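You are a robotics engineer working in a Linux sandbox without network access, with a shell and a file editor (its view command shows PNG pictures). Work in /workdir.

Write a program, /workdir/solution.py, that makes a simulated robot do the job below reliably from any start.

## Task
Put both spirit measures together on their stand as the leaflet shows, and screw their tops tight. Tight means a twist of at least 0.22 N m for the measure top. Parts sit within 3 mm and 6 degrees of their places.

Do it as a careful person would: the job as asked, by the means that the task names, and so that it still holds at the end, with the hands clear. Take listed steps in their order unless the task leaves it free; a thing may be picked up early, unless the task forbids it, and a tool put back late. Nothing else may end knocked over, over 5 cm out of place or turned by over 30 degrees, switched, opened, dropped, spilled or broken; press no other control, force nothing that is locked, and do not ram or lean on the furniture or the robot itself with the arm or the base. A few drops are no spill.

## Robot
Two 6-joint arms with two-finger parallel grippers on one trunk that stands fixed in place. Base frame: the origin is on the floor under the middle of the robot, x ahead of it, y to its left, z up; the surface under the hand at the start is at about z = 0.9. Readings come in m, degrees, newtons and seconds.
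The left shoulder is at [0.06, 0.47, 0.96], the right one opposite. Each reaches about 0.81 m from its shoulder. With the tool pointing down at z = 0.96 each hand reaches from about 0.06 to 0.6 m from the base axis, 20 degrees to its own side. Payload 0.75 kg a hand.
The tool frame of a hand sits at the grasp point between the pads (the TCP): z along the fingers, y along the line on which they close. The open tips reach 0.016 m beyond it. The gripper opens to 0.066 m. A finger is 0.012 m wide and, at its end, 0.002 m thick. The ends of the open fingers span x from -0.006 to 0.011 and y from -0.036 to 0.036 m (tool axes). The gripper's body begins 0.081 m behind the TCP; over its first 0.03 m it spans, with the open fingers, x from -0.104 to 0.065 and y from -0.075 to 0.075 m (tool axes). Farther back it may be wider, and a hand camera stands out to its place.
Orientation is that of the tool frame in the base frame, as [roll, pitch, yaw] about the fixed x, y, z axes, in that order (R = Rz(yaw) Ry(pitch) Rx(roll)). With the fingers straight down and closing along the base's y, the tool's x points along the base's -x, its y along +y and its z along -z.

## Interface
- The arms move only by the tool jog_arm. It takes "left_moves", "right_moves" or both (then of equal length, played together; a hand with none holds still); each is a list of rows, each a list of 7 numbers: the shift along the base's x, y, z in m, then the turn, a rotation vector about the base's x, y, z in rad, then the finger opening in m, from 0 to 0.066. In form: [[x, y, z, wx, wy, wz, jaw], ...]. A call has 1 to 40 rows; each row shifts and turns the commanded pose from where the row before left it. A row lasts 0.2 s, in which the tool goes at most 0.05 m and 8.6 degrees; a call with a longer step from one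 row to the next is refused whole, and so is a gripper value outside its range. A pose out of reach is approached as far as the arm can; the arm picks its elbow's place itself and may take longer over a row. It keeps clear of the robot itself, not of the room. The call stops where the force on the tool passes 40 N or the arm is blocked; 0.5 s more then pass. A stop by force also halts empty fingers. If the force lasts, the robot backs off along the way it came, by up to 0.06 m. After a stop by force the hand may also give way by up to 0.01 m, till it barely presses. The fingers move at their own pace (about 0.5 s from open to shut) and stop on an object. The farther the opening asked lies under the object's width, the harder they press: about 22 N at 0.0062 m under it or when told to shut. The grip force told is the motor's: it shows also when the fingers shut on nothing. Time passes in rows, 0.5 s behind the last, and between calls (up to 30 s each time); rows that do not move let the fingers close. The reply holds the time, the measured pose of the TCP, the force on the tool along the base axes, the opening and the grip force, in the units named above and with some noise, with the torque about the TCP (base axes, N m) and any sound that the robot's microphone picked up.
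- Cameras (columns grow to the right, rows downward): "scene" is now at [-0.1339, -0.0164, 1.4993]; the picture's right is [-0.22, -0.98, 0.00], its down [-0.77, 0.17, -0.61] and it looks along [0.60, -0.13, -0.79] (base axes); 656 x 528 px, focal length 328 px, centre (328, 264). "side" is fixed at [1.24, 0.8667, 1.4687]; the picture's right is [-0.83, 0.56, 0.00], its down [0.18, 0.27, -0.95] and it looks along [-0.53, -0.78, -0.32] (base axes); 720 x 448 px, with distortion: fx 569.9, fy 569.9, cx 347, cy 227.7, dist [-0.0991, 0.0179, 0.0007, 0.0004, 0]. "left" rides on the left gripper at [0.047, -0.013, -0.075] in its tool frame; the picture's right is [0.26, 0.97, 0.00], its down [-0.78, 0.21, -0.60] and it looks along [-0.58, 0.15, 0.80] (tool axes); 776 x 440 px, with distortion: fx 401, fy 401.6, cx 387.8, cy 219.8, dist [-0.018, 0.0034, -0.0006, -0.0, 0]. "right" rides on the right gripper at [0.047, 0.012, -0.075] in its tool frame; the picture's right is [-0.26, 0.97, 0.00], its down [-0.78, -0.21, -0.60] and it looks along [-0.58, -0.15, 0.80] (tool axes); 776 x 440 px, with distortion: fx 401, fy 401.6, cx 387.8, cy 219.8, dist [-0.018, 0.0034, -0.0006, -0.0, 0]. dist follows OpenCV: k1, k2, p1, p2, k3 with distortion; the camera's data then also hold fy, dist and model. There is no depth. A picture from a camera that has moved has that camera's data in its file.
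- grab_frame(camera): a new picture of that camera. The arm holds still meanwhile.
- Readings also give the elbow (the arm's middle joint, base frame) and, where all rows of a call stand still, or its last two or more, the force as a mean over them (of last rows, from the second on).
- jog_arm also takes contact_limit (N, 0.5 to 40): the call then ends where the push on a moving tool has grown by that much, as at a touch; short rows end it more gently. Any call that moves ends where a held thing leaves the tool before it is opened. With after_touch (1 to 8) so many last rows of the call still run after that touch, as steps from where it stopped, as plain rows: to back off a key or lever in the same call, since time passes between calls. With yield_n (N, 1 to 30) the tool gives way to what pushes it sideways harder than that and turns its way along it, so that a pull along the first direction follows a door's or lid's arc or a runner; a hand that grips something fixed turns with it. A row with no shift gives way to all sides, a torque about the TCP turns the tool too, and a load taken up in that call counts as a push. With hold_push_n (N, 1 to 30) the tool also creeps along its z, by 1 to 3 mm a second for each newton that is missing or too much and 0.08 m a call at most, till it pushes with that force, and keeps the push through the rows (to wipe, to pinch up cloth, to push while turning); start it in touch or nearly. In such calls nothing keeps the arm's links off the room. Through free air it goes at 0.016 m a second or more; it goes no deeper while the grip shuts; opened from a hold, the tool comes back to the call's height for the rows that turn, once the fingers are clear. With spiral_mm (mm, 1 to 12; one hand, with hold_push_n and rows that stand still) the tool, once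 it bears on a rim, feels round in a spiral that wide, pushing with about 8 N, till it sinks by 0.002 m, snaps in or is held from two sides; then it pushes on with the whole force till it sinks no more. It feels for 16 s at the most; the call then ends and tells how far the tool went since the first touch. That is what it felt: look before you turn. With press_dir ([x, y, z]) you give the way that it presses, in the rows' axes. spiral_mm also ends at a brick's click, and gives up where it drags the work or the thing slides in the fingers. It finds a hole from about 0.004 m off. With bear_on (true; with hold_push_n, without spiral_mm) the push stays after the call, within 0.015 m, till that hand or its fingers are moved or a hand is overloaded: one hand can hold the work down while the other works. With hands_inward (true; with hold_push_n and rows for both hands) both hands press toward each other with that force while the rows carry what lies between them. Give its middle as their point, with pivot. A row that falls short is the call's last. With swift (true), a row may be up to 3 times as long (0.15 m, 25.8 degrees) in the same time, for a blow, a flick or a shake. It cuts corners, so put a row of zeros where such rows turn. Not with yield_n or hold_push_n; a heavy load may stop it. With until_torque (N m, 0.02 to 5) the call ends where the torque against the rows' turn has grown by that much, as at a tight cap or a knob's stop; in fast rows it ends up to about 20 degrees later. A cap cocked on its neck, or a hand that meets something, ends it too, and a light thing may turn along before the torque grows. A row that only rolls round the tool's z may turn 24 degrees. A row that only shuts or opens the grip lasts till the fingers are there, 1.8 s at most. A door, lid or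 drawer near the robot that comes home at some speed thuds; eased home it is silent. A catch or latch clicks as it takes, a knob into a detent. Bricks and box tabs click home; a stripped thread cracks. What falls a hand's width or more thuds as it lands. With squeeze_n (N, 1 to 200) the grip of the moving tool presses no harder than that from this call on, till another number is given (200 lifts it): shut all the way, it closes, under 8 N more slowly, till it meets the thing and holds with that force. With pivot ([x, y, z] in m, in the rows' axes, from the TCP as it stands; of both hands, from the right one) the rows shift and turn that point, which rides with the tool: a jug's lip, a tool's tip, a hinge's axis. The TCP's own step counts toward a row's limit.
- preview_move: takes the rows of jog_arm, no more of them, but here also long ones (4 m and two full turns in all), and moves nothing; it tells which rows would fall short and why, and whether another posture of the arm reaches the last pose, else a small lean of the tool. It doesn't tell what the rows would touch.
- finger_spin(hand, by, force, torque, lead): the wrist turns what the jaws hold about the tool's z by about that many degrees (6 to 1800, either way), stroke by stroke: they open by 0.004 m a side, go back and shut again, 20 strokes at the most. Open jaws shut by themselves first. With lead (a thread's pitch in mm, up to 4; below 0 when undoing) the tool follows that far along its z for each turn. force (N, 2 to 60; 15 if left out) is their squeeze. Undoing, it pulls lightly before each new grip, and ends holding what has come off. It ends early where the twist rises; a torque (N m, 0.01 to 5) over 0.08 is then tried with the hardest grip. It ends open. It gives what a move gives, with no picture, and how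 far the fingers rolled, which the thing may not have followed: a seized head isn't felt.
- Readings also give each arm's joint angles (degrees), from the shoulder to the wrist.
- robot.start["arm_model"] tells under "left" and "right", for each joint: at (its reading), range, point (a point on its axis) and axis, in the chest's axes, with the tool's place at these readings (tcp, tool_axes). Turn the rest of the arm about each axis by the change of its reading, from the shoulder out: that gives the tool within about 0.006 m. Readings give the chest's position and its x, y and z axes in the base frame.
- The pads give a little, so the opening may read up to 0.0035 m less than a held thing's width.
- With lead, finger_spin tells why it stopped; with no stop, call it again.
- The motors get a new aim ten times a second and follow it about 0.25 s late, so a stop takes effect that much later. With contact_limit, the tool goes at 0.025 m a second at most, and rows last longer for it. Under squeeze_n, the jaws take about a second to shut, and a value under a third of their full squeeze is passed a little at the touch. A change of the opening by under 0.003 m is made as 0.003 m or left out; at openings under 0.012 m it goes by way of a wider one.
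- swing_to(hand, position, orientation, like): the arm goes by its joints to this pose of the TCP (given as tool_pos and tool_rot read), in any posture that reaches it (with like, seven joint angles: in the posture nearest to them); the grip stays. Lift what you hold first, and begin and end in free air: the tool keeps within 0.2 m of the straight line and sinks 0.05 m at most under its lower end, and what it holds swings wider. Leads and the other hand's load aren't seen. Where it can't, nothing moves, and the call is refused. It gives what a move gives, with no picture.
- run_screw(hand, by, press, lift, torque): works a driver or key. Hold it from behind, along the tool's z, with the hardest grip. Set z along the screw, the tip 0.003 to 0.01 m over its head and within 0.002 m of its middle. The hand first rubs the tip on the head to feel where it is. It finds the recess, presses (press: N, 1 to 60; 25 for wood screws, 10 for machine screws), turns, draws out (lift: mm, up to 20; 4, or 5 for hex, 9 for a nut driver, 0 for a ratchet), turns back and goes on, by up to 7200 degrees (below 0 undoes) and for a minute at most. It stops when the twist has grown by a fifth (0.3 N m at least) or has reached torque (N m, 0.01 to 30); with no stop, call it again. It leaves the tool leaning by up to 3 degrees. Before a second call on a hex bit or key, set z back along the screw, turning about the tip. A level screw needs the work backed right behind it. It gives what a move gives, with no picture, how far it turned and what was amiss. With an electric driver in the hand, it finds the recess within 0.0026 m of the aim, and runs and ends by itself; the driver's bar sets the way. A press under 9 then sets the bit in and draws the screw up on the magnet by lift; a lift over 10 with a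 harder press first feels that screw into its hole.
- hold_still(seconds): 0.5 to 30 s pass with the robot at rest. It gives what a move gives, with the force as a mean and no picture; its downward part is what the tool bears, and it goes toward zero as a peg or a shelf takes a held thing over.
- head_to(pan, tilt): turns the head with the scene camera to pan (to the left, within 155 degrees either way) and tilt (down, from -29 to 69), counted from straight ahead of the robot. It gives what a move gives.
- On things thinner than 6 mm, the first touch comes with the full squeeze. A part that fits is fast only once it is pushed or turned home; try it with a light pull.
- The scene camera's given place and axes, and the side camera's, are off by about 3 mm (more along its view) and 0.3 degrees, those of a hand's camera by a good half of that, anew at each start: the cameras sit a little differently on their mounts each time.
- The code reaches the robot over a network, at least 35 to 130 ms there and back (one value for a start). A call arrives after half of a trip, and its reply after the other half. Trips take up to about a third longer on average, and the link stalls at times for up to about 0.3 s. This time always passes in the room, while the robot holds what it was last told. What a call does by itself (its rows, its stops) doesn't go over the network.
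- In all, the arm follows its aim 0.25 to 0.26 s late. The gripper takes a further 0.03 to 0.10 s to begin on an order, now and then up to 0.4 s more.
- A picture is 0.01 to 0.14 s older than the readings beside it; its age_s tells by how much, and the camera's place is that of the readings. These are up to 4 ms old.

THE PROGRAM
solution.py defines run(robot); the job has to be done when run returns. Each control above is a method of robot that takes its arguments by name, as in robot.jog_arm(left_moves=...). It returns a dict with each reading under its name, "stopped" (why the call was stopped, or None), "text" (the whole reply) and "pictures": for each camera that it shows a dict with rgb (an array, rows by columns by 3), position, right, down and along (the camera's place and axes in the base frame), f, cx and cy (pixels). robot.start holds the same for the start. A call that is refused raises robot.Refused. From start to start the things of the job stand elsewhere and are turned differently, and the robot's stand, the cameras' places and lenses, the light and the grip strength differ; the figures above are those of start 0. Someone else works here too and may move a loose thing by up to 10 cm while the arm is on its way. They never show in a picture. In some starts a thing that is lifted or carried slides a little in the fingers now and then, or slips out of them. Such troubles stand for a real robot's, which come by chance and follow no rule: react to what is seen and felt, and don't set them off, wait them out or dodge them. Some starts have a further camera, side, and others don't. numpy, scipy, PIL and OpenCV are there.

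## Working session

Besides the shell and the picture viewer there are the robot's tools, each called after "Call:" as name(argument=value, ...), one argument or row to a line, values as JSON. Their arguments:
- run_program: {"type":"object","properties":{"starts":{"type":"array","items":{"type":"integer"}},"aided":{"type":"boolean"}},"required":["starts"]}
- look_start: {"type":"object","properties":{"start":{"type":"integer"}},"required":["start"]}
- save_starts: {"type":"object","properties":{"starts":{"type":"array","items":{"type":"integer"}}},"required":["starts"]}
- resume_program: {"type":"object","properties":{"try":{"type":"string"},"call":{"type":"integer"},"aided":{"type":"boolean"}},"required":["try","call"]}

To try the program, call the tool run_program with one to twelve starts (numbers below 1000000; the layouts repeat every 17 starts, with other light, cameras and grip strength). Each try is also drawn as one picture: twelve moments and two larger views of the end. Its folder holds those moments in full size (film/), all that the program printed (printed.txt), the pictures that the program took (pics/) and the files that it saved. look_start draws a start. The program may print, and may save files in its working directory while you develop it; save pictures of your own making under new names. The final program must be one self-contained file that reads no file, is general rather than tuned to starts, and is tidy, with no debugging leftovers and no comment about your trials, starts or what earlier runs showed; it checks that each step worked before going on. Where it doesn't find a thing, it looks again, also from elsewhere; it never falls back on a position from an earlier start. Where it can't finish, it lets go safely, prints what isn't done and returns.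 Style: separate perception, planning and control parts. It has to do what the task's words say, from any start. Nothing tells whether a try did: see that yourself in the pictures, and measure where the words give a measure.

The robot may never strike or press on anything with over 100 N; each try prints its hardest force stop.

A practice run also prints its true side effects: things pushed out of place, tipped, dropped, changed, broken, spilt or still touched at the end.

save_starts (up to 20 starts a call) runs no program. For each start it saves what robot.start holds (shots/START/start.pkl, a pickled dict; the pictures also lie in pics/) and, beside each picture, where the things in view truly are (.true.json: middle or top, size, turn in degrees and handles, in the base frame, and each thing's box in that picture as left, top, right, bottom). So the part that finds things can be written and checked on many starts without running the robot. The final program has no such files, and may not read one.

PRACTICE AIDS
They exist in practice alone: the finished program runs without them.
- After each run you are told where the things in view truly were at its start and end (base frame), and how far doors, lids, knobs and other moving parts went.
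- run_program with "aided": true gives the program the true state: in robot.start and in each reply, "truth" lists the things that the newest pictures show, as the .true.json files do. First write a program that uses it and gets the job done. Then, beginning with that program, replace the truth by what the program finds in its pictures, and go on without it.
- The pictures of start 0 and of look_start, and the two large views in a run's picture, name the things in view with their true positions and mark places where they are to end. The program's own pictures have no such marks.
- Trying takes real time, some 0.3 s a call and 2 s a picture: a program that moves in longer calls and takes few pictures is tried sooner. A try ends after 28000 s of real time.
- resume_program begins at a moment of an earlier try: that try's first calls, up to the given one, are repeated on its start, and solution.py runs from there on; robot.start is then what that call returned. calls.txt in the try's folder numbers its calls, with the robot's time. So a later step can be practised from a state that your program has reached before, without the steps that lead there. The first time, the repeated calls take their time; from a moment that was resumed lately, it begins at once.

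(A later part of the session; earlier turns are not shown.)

Call:
run_program(
  starts=[132,133,134,135,136,137,138,139,140,141,142,143],
  aided=true,
)

```text
start 132: the program ran to its end; ended at 1528 s after 711 calls; force stops 0; side effects: none; picture: runs/030_start132/film.png
truly, at the start (base frame, m): measure stand middle [0.41, 0.092, 0.976], turned -88.0 degrees; push bar middle [0.267, 0.081, 0.906], turned -77.0 degrees; spring middle [0.27, 0.244, 0.909], turned -117.0 degrees; valve body middle [0.375, -0.044, 0.913], turned 88.0 degrees; seal ring middle [0.446, -0.381, 0.915], turned -100.0 degrees; plunger middle [0.342, 0.235, 0.91], turned 43.0 degrees; short chamber middle [0.28, -0.031, 0.921], turned 61.0 degrees; cork collar middle [0.329, -0.441, 0.91], turned -92.0 degrees; push bar middle [0.426, -0.231, 0.906], turned 19.0 degrees; spring middle [0.451, 0.246, 0.909], turned -80.0 degrees; valve body middle [0.449, -0.563, 0.913], turned 34.0 degrees; seal ring middle [0.432, -0.455, 0.915], turned -100.0 degrees; plunger middle [0.336, 0.158, 0.91], turned -8.0 degrees; tall chamber middle [0.416, -0.125, 0.934], turned 34.0 degrees; cork collar middle [0.506, -0.411, 0.91], turned -167.0 degrees; measure top middle [0.332, -0.348, 0.918], turned 35.0 degrees
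truly, at the end (base frame, m): measure stand middle [0.375, -0.157, 0.976], turned -91.0 degrees; push bar middle [0.376, -0.105, 0.928], turned -96.0 degrees; spring middle [0.374, -0.209, 0.943], turned -143.0 degrees; valve body middle [0.376, -0.105, 0.966], turned 83.0 degrees; seal ring middle [0.376, -0.106, 0.969], turned -133.0 degrees; plunger middle [0.373, -0.209, 0.989], turned 8.0 degrees; short chamber middle [0.376, -0.106, 0.993], turned 45.0 degrees; cork collar middle [0.373, -0.209, 1.063], turned -62.0 degrees; push bar middle [0.374, -0.209, 0.928], turned 90.0 degrees; spring middle [0.375, -0.106, 0.943], turned -113.0 degrees; valve body middle [0.374, -0.209, 0.966], turned 98.0 degrees; seal ring middle [0.374, -0.209, 0.969], turned -137.0 degrees; plunger middle [0.375, -0.105, 0.989], turned -25.0 degrees; tall chamber middle [0.374, -0.21, 1.006], turned 28.0 degrees; cork collar middle [0.375, -0.105, 1.037], turned -130.0 degrees; measure top middle [0.376, -0.105, 1.032], turned 30.0 degrees
Both measures are put together and their tops are tight.

start 133: the program ran to its end; ended at 1221 s after 536 calls; force stops 0; side effects: none; picture: runs/030_start133/film.png
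truly, at the start (base frame, m): measure stand middle [0.399, 0.004, 0.976], turned -91.0 degrees; push bar middle [0.321, -0.201, 0.906], turned -127.0 degrees; spring middle [0.378, 0.166, 0.909], turned -145.0 degrees; valve body middle [0.427, -0.17, 0.913], turned 131.0 degrees; seal ring middle [0.42, -0.46, 0.915], turned -77.0 degrees; plunger middle [0.306, 0.27, 0.91], turned -141.0 degrees; short chamber middle [0.382, 0.235, 0.921], turned -170.0 degrees; cork collar middle [0.388, -0.623, 0.91], turned 71.0 degrees; push bar middle [0.297, 0.055, 0.906], turned -30.0 degrees; spring middle [0.281, 0.176, 0.909], turned -139.0 degrees; valve body middle [0.323, -0.346, 0.913], turned -8.0 degrees; seal ring middle [0.437, -0.533, 0.915], turned -77.0 degrees; plunger middle [0.423, 0.161, 0.91], turned 4.0 degrees; tall chamber middle [0.343, -0.48, 0.934], turned 161.0 degrees; cork collar middle [0.267, -0.493, 0.91], turned 9.0 degrees; measure top middle [0.408, -0.269, 0.918], turned 139.0 degrees
truly, at the end (base frame, m): measure stand middle [0.347, -0.134, 0.976], turned -95.0 degrees; push bar middle [0.343, -0.186, 0.928], turned -94.0 degrees; spring middle [0.343, -0.186, 0.943], turned 153.0 degrees; valve body middle [0.343, -0.186, 0.966], turned 120.0 degrees; seal ring middle [0.343, -0.186, 0.969], turned 47.0 degrees; plunger middle [0.351, -0.082, 0.989], turned -151.0 degrees; short chamber middle [0.351, -0.081, 0.993], turned 171.0 degrees; cork collar middle [0.343, -0.186, 1.063], turned 142.0 degrees; push bar middle [0.351, -0.082, 0.928], turned -95.0 degrees; spring middle [0.351, -0.083, 0.943], turned -147.0 degrees; valve body middle [0.351, -0.082, 0.966], turned 21.0 degrees; seal ring middle [0.351, -0.082, 0.969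], turned 56.0 degrees; plunger middle [0.343, -0.186, 0.989], turned -37.0 degrees; tall chamber middle [0.342, -0.186, 1.006], turned -150.0 degrees; cork collar middle [0.351, -0.082, 1.037], turned 69.0 degrees; measure top middle [0.343, -0.186, 1.058], turned 134.0 degrees
Both measures are put together and their tops are tight.

start 134: the program ran to its end; ended at 2384 s after 1073 calls; force stops 0; side effects: ms cork0 on the floor; picture: runs/030_start134/film.png
truly, at the start (base frame, m): measure stand middle [0.452, 0.132, 0.976], turned 77.0 degrees; push bar middle [0.365, -0.101, 0.906], turned -131.0 degrees; spring middle [0.494, 0.351, 0.909], turned -4.0 degrees; valve body middle [0.43, -0.188, 0.913], turned -94.0 degrees; seal ring middle [0.513, -0.371, 0.915], turned -106.0 degrees; plunger middle [0.308, 0.249, 0.91], turned 88.0 degrees; short chamber middle [0.41, 0.279, 0.921], turned -151.0 degrees; cork collar middle [0.339, -0.226, 0.91], turned -21.0 degrees; push bar middle [0.329, 0.158, 0.906], turned 106.0 degrees; spring middle [0.529, 0.303, 0.909], turned 42.0 degrees; valve body middle [0.44, -0.09, 0.913], turned 178.0 degrees; seal ring middle [0.493, -0.443, 0.915], turned -106.0 degrees; plunger middle [0.429, -0.033, 0.91], turned 93.0 degrees; tall chamber middle [0.507, -0.187, 0.934], turned 125.0 degrees; cork collar middle [0.458, -0.305, 0.91], turned 115.0 degrees; measure top middle [0.35, -0.3, 0.918], turned -178.0 degrees
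truly, at the end (base frame, m): measure stand middle [0.378, -0.186, 0.976], turned 78.0 degrees; push bar middle [0.366, -0.236, 0.928], turned -103.0 degrees; spring middle [0.389, -0.136, 0.943], turned -92.0 degrees; valve body middle [0.389, -0.135, 0.966], turned -80.0 degrees; seal ring middle [0.367, -0.236, 0.969], turned -142.0 degrees; plunger middle [0.389, -0.135, 0.989], turned 66.0 degrees; short chamber middle [0.368, -0.237, 0.993], turned 158.0 degrees; cork collar middle [0.376, -0.226, 0.011], turned -6.0 degrees; push bar middle [0.389, -0.135, 0.928], turned 78.0 degrees; spring middle [0.367, -0.236, 0.943], turned -18.0 degrees; valve body middle [0.367, -0.237, 0.966], turned 164.0 degrees; seal ring middle [0.389, -0.135, 0.969], turned -147.0 degrees; plunger middle [0.366, -0.236, 0.989], turned 69.0 degrees; tall chamber middle [0.389, -0.136, 1.006], turned 127.0 degrees; cork collar middle [0.458, -0.305, 0.91], turned 115.0 degrees; measure top middle [0.389, -0.135, 1.058], turned 105.0 degrees
Cannot finish: the cork collar does not go onto the 25 ml rod
Not done: cork collar on the 25 ml rod, cork collar on the 50 ml rod

start 135: the program ran to its end; ended at 3726 s after 1616 calls; force stops 0; side effects: none; picture: runs/030_start135/film.png
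truly, at the start (base frame, m): measure stand middle [0.378, -0.004, 0.976], turned -95.0 degrees; push bar middle [0.39, 0.159, 0.906], turned -150.0 degrees; spring middle [0.301, -0.091, 0.909], turned -141.0 degrees; valve body middle [0.468, -0.177, 0.913], turned -174.0 degrees; seal ring middle [0.408, -0.371, 0.915], turned -81.0 degrees; plunger middle [0.354, 0.221, 0.91], turned -151.0 degrees; short chamber middle [0.349, 0.358, 0.921], turned -116.0 degrees; cork collar middle [0.386, -0.571, 0.91], turned -113.0 degrees; push bar middle [0.377, -0.253, 0.906], turned 145.0 degrees; spring middle [0.3, 0.044, 0.909], turned -107.0 degrees; valve body middle [0.304, -0.462, 0.913], turned -67.0 degrees; seal ring middle [0.419, -0.446, 0.915], turned -81.0 degrees; plunger middle [0.34, 0.281, 0.91], turned -170.0 degrees; tall chamber middle [0.359, -0.182, 0.934], turned 87.0 degrees; cork collar middle [0.283, -0.227, 0.91], turned -107.0 degrees; measure top middle [0.289, -0.547, 0.918], turned -135.0 degrees
truly, at the end (base frame, m): measure stand middle [0.352, -0.096, 0.976], turned -90.0 degrees; push bar middle [0.352, -0.044, 0.928], turned -91.0 degrees; spring middle [0.352, -0.148, 0.943], turned -155.0 degrees; valve body middle [0.353, -0.044, 0.966], turned -166.0 degrees; seal ring middle [0.353, -0.045, 0.969], turned -128.0 degrees; plunger middle [0.353, -0.044, 0.989], turned 171.0 degrees; short chamber middle [0.353, -0.045, 0.993], turned -121.0 degrees; cork collar middle [0.386, -0.571, 0.91], turned -113.0 degrees; push bar middle [0.352, -0.148, 0.928], turned -92.0 degrees; spring middle [0.352, -0.044, 0.943], turned -127.0 degrees; valve body middle [0.352, -0.148, 0.966], turned -148.0 degrees; seal ring middle [0.352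, -0.148, 0.969], turned -81.0 degrees; plunger middle [0.352, -0.148, 0.989], turned 22.0 degrees; tall chamber middle [0.352, -0.148, 1.006], turned -43.0 degrees; cork collar middle [0.283, -0.227, 0.91], turned -107.0 degrees; measure top middle [0.289, -0.547, 0.918], turned -135.0 degrees
Cannot finish: the measure top does not go onto the 25 ml rod
Not done: measure top on the 25 ml rod, measure top on the 50 ml rod, cork collar on the 25 ml rod, cork collar on the 50 ml rod

start 136: the program ran to its end; ended at 1207 s after 522 calls; force stops 0; side effects: none; picture: runs/030_start136/film.png
truly, at the start (base frame, m): measure stand middle [0.395, -0.03, 0.976], turned -90.0 degrees; push bar middle [0.273, -0.088, 0.906], turned 91.0 degrees; spring middle [0.292, 0.034, 0.909], turned -45.0 degrees; valve body middle [0.406, -0.275, 0.913], turned 10.0 degrees; seal ring middle [0.446, -0.445, 0.915], turned -83.0 degrees; plunger middle [0.331, -0.056, 0.91], turned -19.0 degrees; short chamber middle [0.373, 0.24, 0.921], turned -84.0 degrees; cork collar middle [0.421, -0.34, 0.91], turned 56.0 degrees; push bar middle [0.295, 0.147, 0.906], turned 103.0 degrees; spring middle [0.458, -0.049, 0.909], turned 164.0 degrees; valve body middle [0.3, -0.445, 0.913], turned 28.0 degrees; seal ring middle [0.455, -0.52, 0.915], turned -83.0 degrees; plunger middle [0.375, 0.136, 0.91], turned 156.0 degrees; tall chamber middle [0.318, -0.314, 0.934], turned -174.0 degrees; cork collar middle [0.373, -0.537, 0.91], turned 13.0 degrees; measure top middle [0.321, -0.196, 0.918], turned 18.0 degrees
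truly, at the end (base frame, m): measure stand middle [0.339, -0.129, 0.976], turned -111.0 degrees; push bar middle [0.321, -0.178, 0.928], turned 72.0 degrees; spring middle [0.356, -0.081, 0.943], turned -58.0 degrees; valve body middle [0.357, -0.081, 0.966], turned 30.0 degrees; seal ring middle [0.321, -0.178, 0.969], turned 44.0 degrees; plunger middle [0.357, -0.081, 0.989], turned -24.0 degrees; short chamber middle [0.357, -0.082, 0.993], turned -113.0 degrees; cork collar middle [0.357, -0.081, 1.037], turned 89.0 degrees; push bar middle [0.357, -0.081, 0.928], turned 66.0 degrees; spring middle [0.32, -0.178, 0.943], turned 132.0 degrees; valve body middle [0.321, -0.178, 0.966], turned 67.0 degrees; seal ring middle [0.357, -0.081, 0.969], turned 36.0 degrees; plunger middle [0.321, -0.178, 0.989], turned 164.0 degrees; tall chamber middle [0.321, -0.177, 1.006], turned -160.0 degrees; cork collar middle [0.321, -0.178, 1.063], turned 88.0 degrees; measure top middle [0.357, -0.081, 1.032], turned -38.0 degrees
Both measures are put together and their tops are tight.

start 137: the program ran to its end; ended at 1520 s after 683 calls; force stops 1, the hardest at 47 N; side effects: none; picture: runs/030_start137/film.png
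truly, at the start (base frame, m): measure stand middle [0.408, 0.075, 0.976], turned -93.0 degrees; push bar middle [0.471, -0.092, 0.906], turned 142.0 degrees; spring middle [0.324, 0.171, 0.909], turned 9.0 degrees; valve body middle [0.511, -0.578, 0.913], turned 144.0 degrees; seal ring middle [0.516, -0.387, 0.915], turned -88.0 degrees; plunger middle [0.5, 0.266, 0.91], turned 158.0 degrees; short chamber middle [0.493, 0.209, 0.921], turned -34.0 degrees; cork collar middle [0.386, -0.159, 0.91], turned 99.0 degrees; push bar middle [0.311, 0.063, 0.906], turned -72.0 degrees; spring middle [0.347, 0.317, 0.909], turned 36.0 degrees; valve body middle [0.336, -0.431, 0.913], turned -58.0 degrees; seal ring middle [0.519, -0.462, 0.915], turned -88.0 degrees; plunger middle [0.423, 0.347, 0.91], turned 165.0 degrees; tall chamber middle [0.415, -0.325, 0.934], turned -42.0 degrees; cork collar middle [0.383, -0.233, 0.91], turned 25.0 degrees; measure top middle [0.333, -0.351, 0.918], turned -49.0 degrees
truly, at the end (base frame, m): measure stand middle [0.371, -0.149, 0.976], turned -86.0 degrees; push bar middle [0.374, -0.2, 0.928], turned -85.0 degrees; spring middle [0.367, -0.097, 0.943], turned -35.0 degrees; valve body middle [0.374, -0.2, 0.966], turned -122.0 degrees; seal ring middle [0.368, -0.097, 0.969], turned -128.0 degrees; plunger middle [0.368, -0.097, 0.989], turned 177.0 degrees; short chamber middle [0.369, -0.097, 0.993], turned -54.0 degrees; cork collar middle [0.374, -0.201, 1.063], turned 149.0 degrees; push bar middle [0.368, -0.097, 0.928], turned -87.0 degrees; spring middle [0.374, -0.2, 0.943], turned -8.0 degrees; valve body middle [0.368, -0.097, 0.966], turned -19.0 degrees; seal ring middle [0.374, -0.201, 0.969], turned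 42.0 degrees; plunger middle [0.374, -0.2, 0.989], turned 109.0 degrees; tall chamber middle [0.375, -0.2, 1.006], turned -21.0 degrees; cork collar middle [0.368, -0.097, 1.037], turned 49.0 degrees; measure top middle [0.368, -0.097, 1.032], turned -42.0 degrees
Both measures are put together and their tops are tight.

start 138: the program ran to its end; ended at 1158 s after 556 calls; force stops 0; side effects: none; picture: runs/030_start138/film.png
truly, at the start (base frame, m): measure stand middle [0.395, -0.045, 0.976], turned -91.0 degrees; push bar middle [0.283, 0.136, 0.906], turned -87.0 degrees; spring middle [0.272, 0.224, 0.909], turned -25.0 degrees; valve body middle [0.289, -0.119, 0.913], turned 124.0 degrees; seal ring middle [0.392, -0.407, 0.915], turned -98.0 degrees; plunger middle [0.415, 0.317, 0.91], turned 98.0 degrees; short chamber middle [0.364, 0.113, 0.921], turned 38.0 degrees; cork collar middle [0.476, -0.492, 0.91], turned 11.0 degrees; push bar middle [0.346, 0.231, 0.906], turned 144.0 degrees; spring middle [0.31, 0.038, 0.909], turned -104.0 degrees; valve body middle [0.333, -0.215, 0.913], turned 150.0 degrees; seal ring middle [0.381, -0.482, 0.915], turned -98.0 degrees; plunger middle [0.415, 0.402, 0.91], turned 81.0 degrees; tall chamber middle [0.451, -0.306, 0.934], turned -97.0 degrees; cork collar middle [0.275, -0.239, 0.91], turned 97.0 degrees; measure top middle [0.297, -0.344, 0.918], turned 135.0 degrees
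truly, at the end (base frame, m): measure stand middle [0.389, -0.166, 0.976], turned -90.0 degrees; push bar middle [0.389, -0.114, 0.928], turned -91.0 degrees; spring middle [0.389, -0.217, 0.943], turned -18.0 degrees; valve body middle [0.39, -0.218, 0.966], turned 105.0 degrees; seal ring middle [0.389, -0.115, 0.969], turned -132.0 degrees; plunger middle [0.39, -0.114, 0.989], turned 41.0 degrees; short chamber middle [0.389, -0.115, 0.993], turned 8.0 degrees; cork collar middle [0.389, -0.114, 1.037], turned 61.0 degrees; push bar middle [0.39, -0.218, 0.928], turned -88.0 degrees; spring middle [0.389, -0.114, 0.943], turned -122.0 degrees; valve body middle [0.389, -0.115, 0.966], turned 156.0 degrees; seal ring middle [0.39, -0.219, 0.969], turned -142.0 degrees; plunger middle [0.389, -0.218, 0.989], turned 5.0 degrees; tall chamber middle [0.39, -0.218, 1.006], turned -82.0 degrees; cork collar middle [0.39, -0.218, 1.063], turned 87.0 degrees; measure top middle [0.389, -0.114, 1.032], turned 96.0 degrees
Both measures are put together and their tops are tight.

start 139: the program ran to its end; ended at 1256 s after 601 calls; force stops 13, the hardest at 49 N; side effects: ms bar0 is still touched; picture: runs/030_start139/film.png
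truly, at the start (base frame, m): measure stand middle [0.56, 0.067, 0.976], turned -82.0 degrees; push bar middle [0.577, 0.421, 0.906], turned 13.0 degrees; spring middle [0.478, 0.063, 0.909], turned -160.0 degrees; valve body middle [0.636, -0.435, 0.913], turned -163.0 degrees; seal ring middle [0.537, -0.32, 0.915], turned -103.0 degrees; plunger middle [0.425, -0.079, 0.91], turned 97.0 degrees; short chamber middle [0.496, 0.212, 0.921], turned 78.0 degrees; cork collar middle [0.441, -0.168, 0.91], turned -172.0 degrees; push bar middle [0.428, 0.118, 0.906], turned -77.0 degrees; spring middle [0.479, 0.12, 0.909], turned 3.0 degrees; valve body middle [0.434, -0.23, 0.913], turned 3.0 degrees; seal ring middle [0.519, -0.393, 0.915], turned -103.0 degrees; plunger middle [0.523, 0.303, 0.91], turned -34.0 degrees; tall chamber middle [0.599, -0.174, 0.934], turned 106.0 degrees; cork collar middle [0.424, -0.371, 0.91], turned 165.0 degrees; measure top middle [0.492, -0.474, 0.918], turned -101.0 degrees
truly, at the end (base frame, m): measure stand middle [0.464, -0.136, 0.976], turned -94.0 degrees; push bar middle [0.516, -0.099, 1.064], turned -34.0 degrees; spring middle [0.478, 0.063, 0.909], turned -160.0 degrees; valve body middle [0.636, -0.435, 0.913], turned -163.0 degrees; seal ring middle [0.537, -0.32, 0.915], turned -103.0 degrees; plunger middle [0.407, -0.077, 0.91], turned 99.0 degrees; short chamber middle [0.496, 0.212, 0.921], turned 78.0 degrees; cork collar middle [0.547, -0.258, 0.91], turned -177.0 degrees; push bar middle [0.468, -0.085, 0.928], turned -70.0 degrees; spring middle [0.479, 0.12, 0.909], turned 3.0 degrees; valve body middle [0.579, -0.437, 0.913], turned -35.0 degrees; seal ring middle [0.519, -0.393, 0.915], turned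 -103.0 degrees; plunger middle [0.523, 0.303, 0.91], turned -34.0 degrees; tall chamber middle [0.606, -0.255, 0.934], turned 99.0 degrees; cork collar middle [0.457, -0.42, 0.91], turned 154.0 degrees; measure top middle [0.492, -0.474, 0.918], turned -101.0 degrees
Cannot finish: the push bar does not go onto the 50 ml rod
Not done: push bar on the 50 ml rod, spring on the 25 ml rod, spring on the 50 ml rod, valve body on the 25 ml rod, valve body on the 50 ml rod, seal ring on the 25 ml rod, seal ring on the 50 ml rod, plunger on the 25 ml rod, plunger on the 50 ml rod, short chamber on the 25 ml rod, tall chamber on the 50 ml rod, measure top on the 25 ml rod, measure top on the 50 ml rod, cork collar on the 25 ml rod, cork collar on the 50 ml rod

start 140: the program ran to its end; ended at 1284 s after 610 calls; force stops 0; side effects: none; picture: runs/030_start140/film.png
truly, at the start (base frame, m): measure stand middle [0.393, 0.022, 0.976], turned 101.0 degrees; push bar middle [0.29, -0.003, 0.906], turned 107.0 degrees; spring middle [0.302, 0.281, 0.909], turned 26.0 degrees; valve body middle [0.288, -0.38, 0.913], turned 178.0 degrees; seal ring middle [0.469, -0.411, 0.915], turned -76.0 degrees; plunger middle [0.267, 0.135, 0.91], turned -117.0 degrees; short chamber middle [0.385, 0.299, 0.921], turned 102.0 degrees; cork collar middle [0.353, -0.513, 0.91], turned 37.0 degrees; push bar middle [0.327, -0.261, 0.906], turned 132.0 degrees; spring middle [0.327, 0.226, 0.909], turned -13.0 degrees; valve body middle [0.438, -0.179, 0.913], turned 65.0 degrees; seal ring middle [0.486, -0.484, 0.915], turned -76.0 degrees; plunger middle [0.326, 0.165, 0.91], turned -125.0 degrees; tall chamber middle [0.357, -0.15, 0.934], turned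 163.0 degrees; cork collar middle [0.251, -0.483, 0.91], turned 35.0 degrees; measure top middle [0.499, -0.572, 0.918], turned -51.0 degrees
truly, at the end (base frame, m): measure stand middle [0.355, -0.166, 0.976], turned 90.0 degrees; push bar middle [0.355, -0.114, 0.928], turned 88.0 degrees; spring middle [0.354, -0.218, 0.943], turned -26.0 degrees; valve body middle [0.354, -0.219, 0.966], turned -162.0 degrees; seal ring middle [0.355, -0.114, 0.969], turned -125.0 degrees; plunger middle [0.355, -0.218, 0.989], turned -144.0 degrees; short chamber middle [0.354, -0.219, 0.993], turned 41.0 degrees; cork collar middle [0.355, -0.115, 1.063], turned 86.0 degrees; push bar middle [0.355, -0.218, 0.928], turned -90.0 degrees; spring middle [0.356, -0.114, 0.943], turned -64.0 degrees; valve body middle [0.355, -0.115, 0.966], turned -121.0 degrees; seal ring middle [0.354, -0.219, 0.969], turned 41.0 degrees; plunger middle [0.355, -0.115, 0.989], turned 38.0 degrees; tall chamber middle [0.355, -0.115, 1.006], turned -137.0 degrees; cork collar middle [0.354, -0.219, 1.037], turned 76.0 degrees; measure top middle [0.355, -0.114, 1.058], turned 7.0 degrees
Both measures are put together and their tops are tight.

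start 141: the program ran to its end; ended at 1355 s after 620 calls; force stops 0; side effects: none; picture: runs/030_start141/film.png
truly, at the start (base frame, m): measure stand middle [0.459, -0.036, 0.976], turned -95.0 degrees; push bar middle [0.351, 0.01, 0.906], turned -100.0 degrees; spring middle [0.43, 0.219, 0.909], turned -159.0 degrees; valve body middle [0.444, -0.32, 0.913], turned -130.0 degrees; seal ring middle [0.437, -0.394, 0.915], turned -107.0 degrees; plunger middle [0.34, 0.262, 0.91], turned -130.0 degrees; short chamber middle [0.349, 0.142, 0.921], turned -89.0 degrees; cork collar middle [0.482, -0.541, 0.91], turned 32.0 degrees; push bar middle [0.363, -0.19, 0.906], turned 83.0 degrees; spring middle [0.343, -0.058, 0.909], turned -2.0 degrees; valve body middle [0.519, -0.479, 0.913], turned -104.0 degrees; seal ring middle [0.415, -0.466, 0.915], turned -107.0 degrees; plunger middle [0.497, 0.289, 0.91], turned 98.0 degrees; tall chamber middle [0.33, -0.37, 0.934], turned 10.0 degrees; cork collar middle [0.436, -0.595, 0.91], turned -31.0 degrees; measure top middle [0.48, -0.213, 0.918], turned 116.0 degrees
truly, at the end (base frame, m): measure stand middle [0.392, -0.171, 0.976], turned -98.0 degrees; push bar middle [0.399, -0.12, 0.928], turned -99.0 degrees; spring middle [0.399, -0.12, 0.943], turned -179.0 degrees; valve body middle [0.399, -0.119, 0.966], turned -109.0 degrees; seal ring middle [0.399, -0.119, 0.969], turned -133.0 degrees; plunger middle [0.399, -0.12, 0.989], turned -161.0 degrees; short chamber middle [0.398, -0.119, 0.993], turned -107.0 degrees; cork collar middle [0.399, -0.119, 1.037], turned 80.0 degrees; push bar middle [0.385, -0.222, 0.928], turned -97.0 degrees; spring middle [0.384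, -0.222, 0.943], turned -18.0 degrees; valve body middle [0.385, -0.222, 0.966], turned -64.0 degrees; seal ring middle [0.385, -0.222, 0.969], turned -141.0 degrees; plunger middle [0.385, -0.222, 0.989], turned 39.0 degrees; tall chamber middle [0.385, -0.222, 1.006], turned 29.0 degrees; cork collar middle [0.384, -0.222, 1.063], turned 27.0 degrees; measure top middle [0.399, -0.12, 1.032], turned -7.0 degrees
Both measures are put together and their tops are tight.

start 142: the program ran to its end; ended at 1606 s after 672 calls; force stops 0; side effects: none; picture: runs/030_start142/film.png
truly, at the start (base frame, m): measure stand middle [0.387, 0.065, 0.976], turned -86.0 degrees; push bar middle [0.273, 0.044, 0.906], turned 67.0 degrees; spring middle [0.337, 0.279, 0.909], turned 91.0 degrees; valve body middle [0.455, -0.525, 0.913], turned 45.0 degrees; seal ring middle [0.409, -0.351, 0.915], turned -96.0 degrees; plunger middle [0.349, -0.068, 0.91], turned 1.0 degrees; short chamber middle [0.29, 0.256, 0.921], turned 81.0 degrees; cork collar middle [0.271, -0.526, 0.91], turned 22.0 degrees; push bar middle [0.426, 0.216, 0.906], turned -38.0 degrees; spring middle [0.304, 0.174, 0.909], turned 97.0 degrees; valve body middle [0.325, -0.297, 0.913], turned 76.0 degrees; seal ring middle [0.402, -0.426, 0.915], turned -96.0 degrees; plunger middle [0.449, 0.303, 0.91], turned 14.0 degrees; tall chamber middle [0.277, -0.056, 0.934], turned -116.0 degrees; cork collar middle [0.269, -0.293, 0.91], turned -72.0 degrees; measure top middle [0.355, -0.503, 0.918], turned -93.0 degrees
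truly, at the end (base frame, m): measure stand middle [0.349, -0.134, 0.976], turned -89.0 degrees; push bar middle [0.349, -0.082, 0.928], turned 88.0 degrees; spring middle [0.35, -0.186, 0.943], turned 32.0 degrees; valve body middle [0.35, -0.186, 0.966], turned 99.0 degrees; seal ring middle [0.349, -0.082, 0.969], turned -127.0 degrees; plunger middle [0.349, -0.082, 0.989], turned -6.0 degrees; short chamber middle [0.348, -0.082, 0.993], turned 78.0 degrees; cork collar middle [0.35, -0.186, 1.063], turned 80.0 degrees; push bar middle [0.35, -0.186, 0.928], turned -88.0 degrees; spring middle [0.349, -0.082, 0.943], turned 40.0 degrees; valve body middle [0.349, -0.082, 0.966], turned 92.0 degrees; seal ring middle [0.35, -0.186, 0.969], turned -135.0 degrees; plunger middle [0.35, -0.186, 0.989], turned 11.0 degrees; tall chamber middle [0.35, -0.186, 1.006], turned -120.0 degrees; cork collar middle [0.348, -0.082, 1.037], turned -57.0 degrees; measure top middle [0.35, -0.186, 1.058], turned -64.0 degrees
Both measures are put together and their tops are tight.

start 143: the program ran to its end; ended at 4214 s after 1782 calls; force stops 0; side effects: none; picture: runs/030_start143/film.png
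truly, at the start (base frame, m): measure stand middle [0.407, -0.019, 0.976], turned -91.0 degrees; push bar middle [0.387, 0.135, 0.906], turned -166.0 degrees; spring middle [0.448, 0.189, 0.909], turned 46.0 degrees; valve body middle [0.382, -0.418, 0.913], turned -172.0 degrees; seal ring middle [0.473, -0.437, 0.915], turned -83.0 degrees; plunger middle [0.279, 0.325, 0.91], turned 152.0 degrees; short chamber middle [0.392, 0.355, 0.921], turned 40.0 degrees; cork collar middle [0.284, -0.354, 0.91], turned 48.0 degrees; push bar middle [0.309, -0.08, 0.906], turned -43.0 degrees; spring middle [0.314, 0.182, 0.909], turned 78.0 degrees; valve body middle [0.403, -0.218, 0.913], turned 13.0 degrees; seal ring middle [0.482, -0.511, 0.915], turned -83.0 degrees; plunger middle [0.386, 0.238, 0.91], turned -18.0 degrees; tall chamber middle [0.286, -0.556, 0.934], turned 17.0 degrees; cork collar middle [0.277, -0.442, 0.91], turned -160.0 degrees; measure top middle [0.435, -0.302, 0.918], turned -129.0 degrees
truly, at the end (base frame, m): measure stand middle [0.34, -0.08, 0.976], turned -94.0 degrees; push bar middle [0.336, -0.132, 0.928], turned -95.0 degrees; spring middle [0.335, -0.132, 0.943], turned 58.0 degrees; valve body middle [0.344, -0.029, 0.966], turned -108.0 degrees; seal ring middle [0.336, -0.132, 0.969], turned 35.0 degrees; plunger middle [0.336, -0.132, 0.989], turned 110.0 degrees; short chamber middle [0.344, -0.029, 0.993], turned 4.0 degrees; cork collar middle [0.284, -0.354, 0.91], turned 48.0 degrees; push bar middle [0.345, -0.028, 0.928], turned -97.0 degrees; spring middle [0.344, -0.029, 0.943], turned 77.0 degrees; valve body middle [0.336, -0.132, 0.966], turned 30.0 degrees; seal ring middle [0.344, -0.029, 0.969], turned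 64.0 degrees; plunger middle [0.344, -0.029, 0.989], turned -26.0 degrees; tall chamber middle [0.337, -0.132, 1.006], turned 59.0 degrees; cork collar middle [0.277, -0.442, 0.91], turned -160.0 degrees; measure top middle [0.435, -0.302, 0.918], turned -129.0 degrees
Cannot finish: the measure top does not go onto the 25 ml rod
Not done: measure top on the 25 ml rod, measure top on the 50 ml rod, cork collar on the 25 ml rod, cork collar on the 50 ml rod
```

```bash
cd /workdir; ls runs | tail -15; wc -l src/*.py
```

```text
029_start129
029_start130
029_start131
030_start132
030_start133
030_start134
030_start135
030_start136
030_start137
030_start138
030_start139
030_start140
030_start141
030_start142
030_start143
   268 src/a_geometry.py
   131 src/b_models.py
   267 src/c_vision.py
   148 src/d_world.py
   282 src/d_world2.py
   471 src/e_plan.py
   118 src/f_arm.py
   476 src/g_job.py
  2161 total
tools/replay.py runs/DIR N = open-loop replay of recorded replies through present lib (log in /tmp/rp)
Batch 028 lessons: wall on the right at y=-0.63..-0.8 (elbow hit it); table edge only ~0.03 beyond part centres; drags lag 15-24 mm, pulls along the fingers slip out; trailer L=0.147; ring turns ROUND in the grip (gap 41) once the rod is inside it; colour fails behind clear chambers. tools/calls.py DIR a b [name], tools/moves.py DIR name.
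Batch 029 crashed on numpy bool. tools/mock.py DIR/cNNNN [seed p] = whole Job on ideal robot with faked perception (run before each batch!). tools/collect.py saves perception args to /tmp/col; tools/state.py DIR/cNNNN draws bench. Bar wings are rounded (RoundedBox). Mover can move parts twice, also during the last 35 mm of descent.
```

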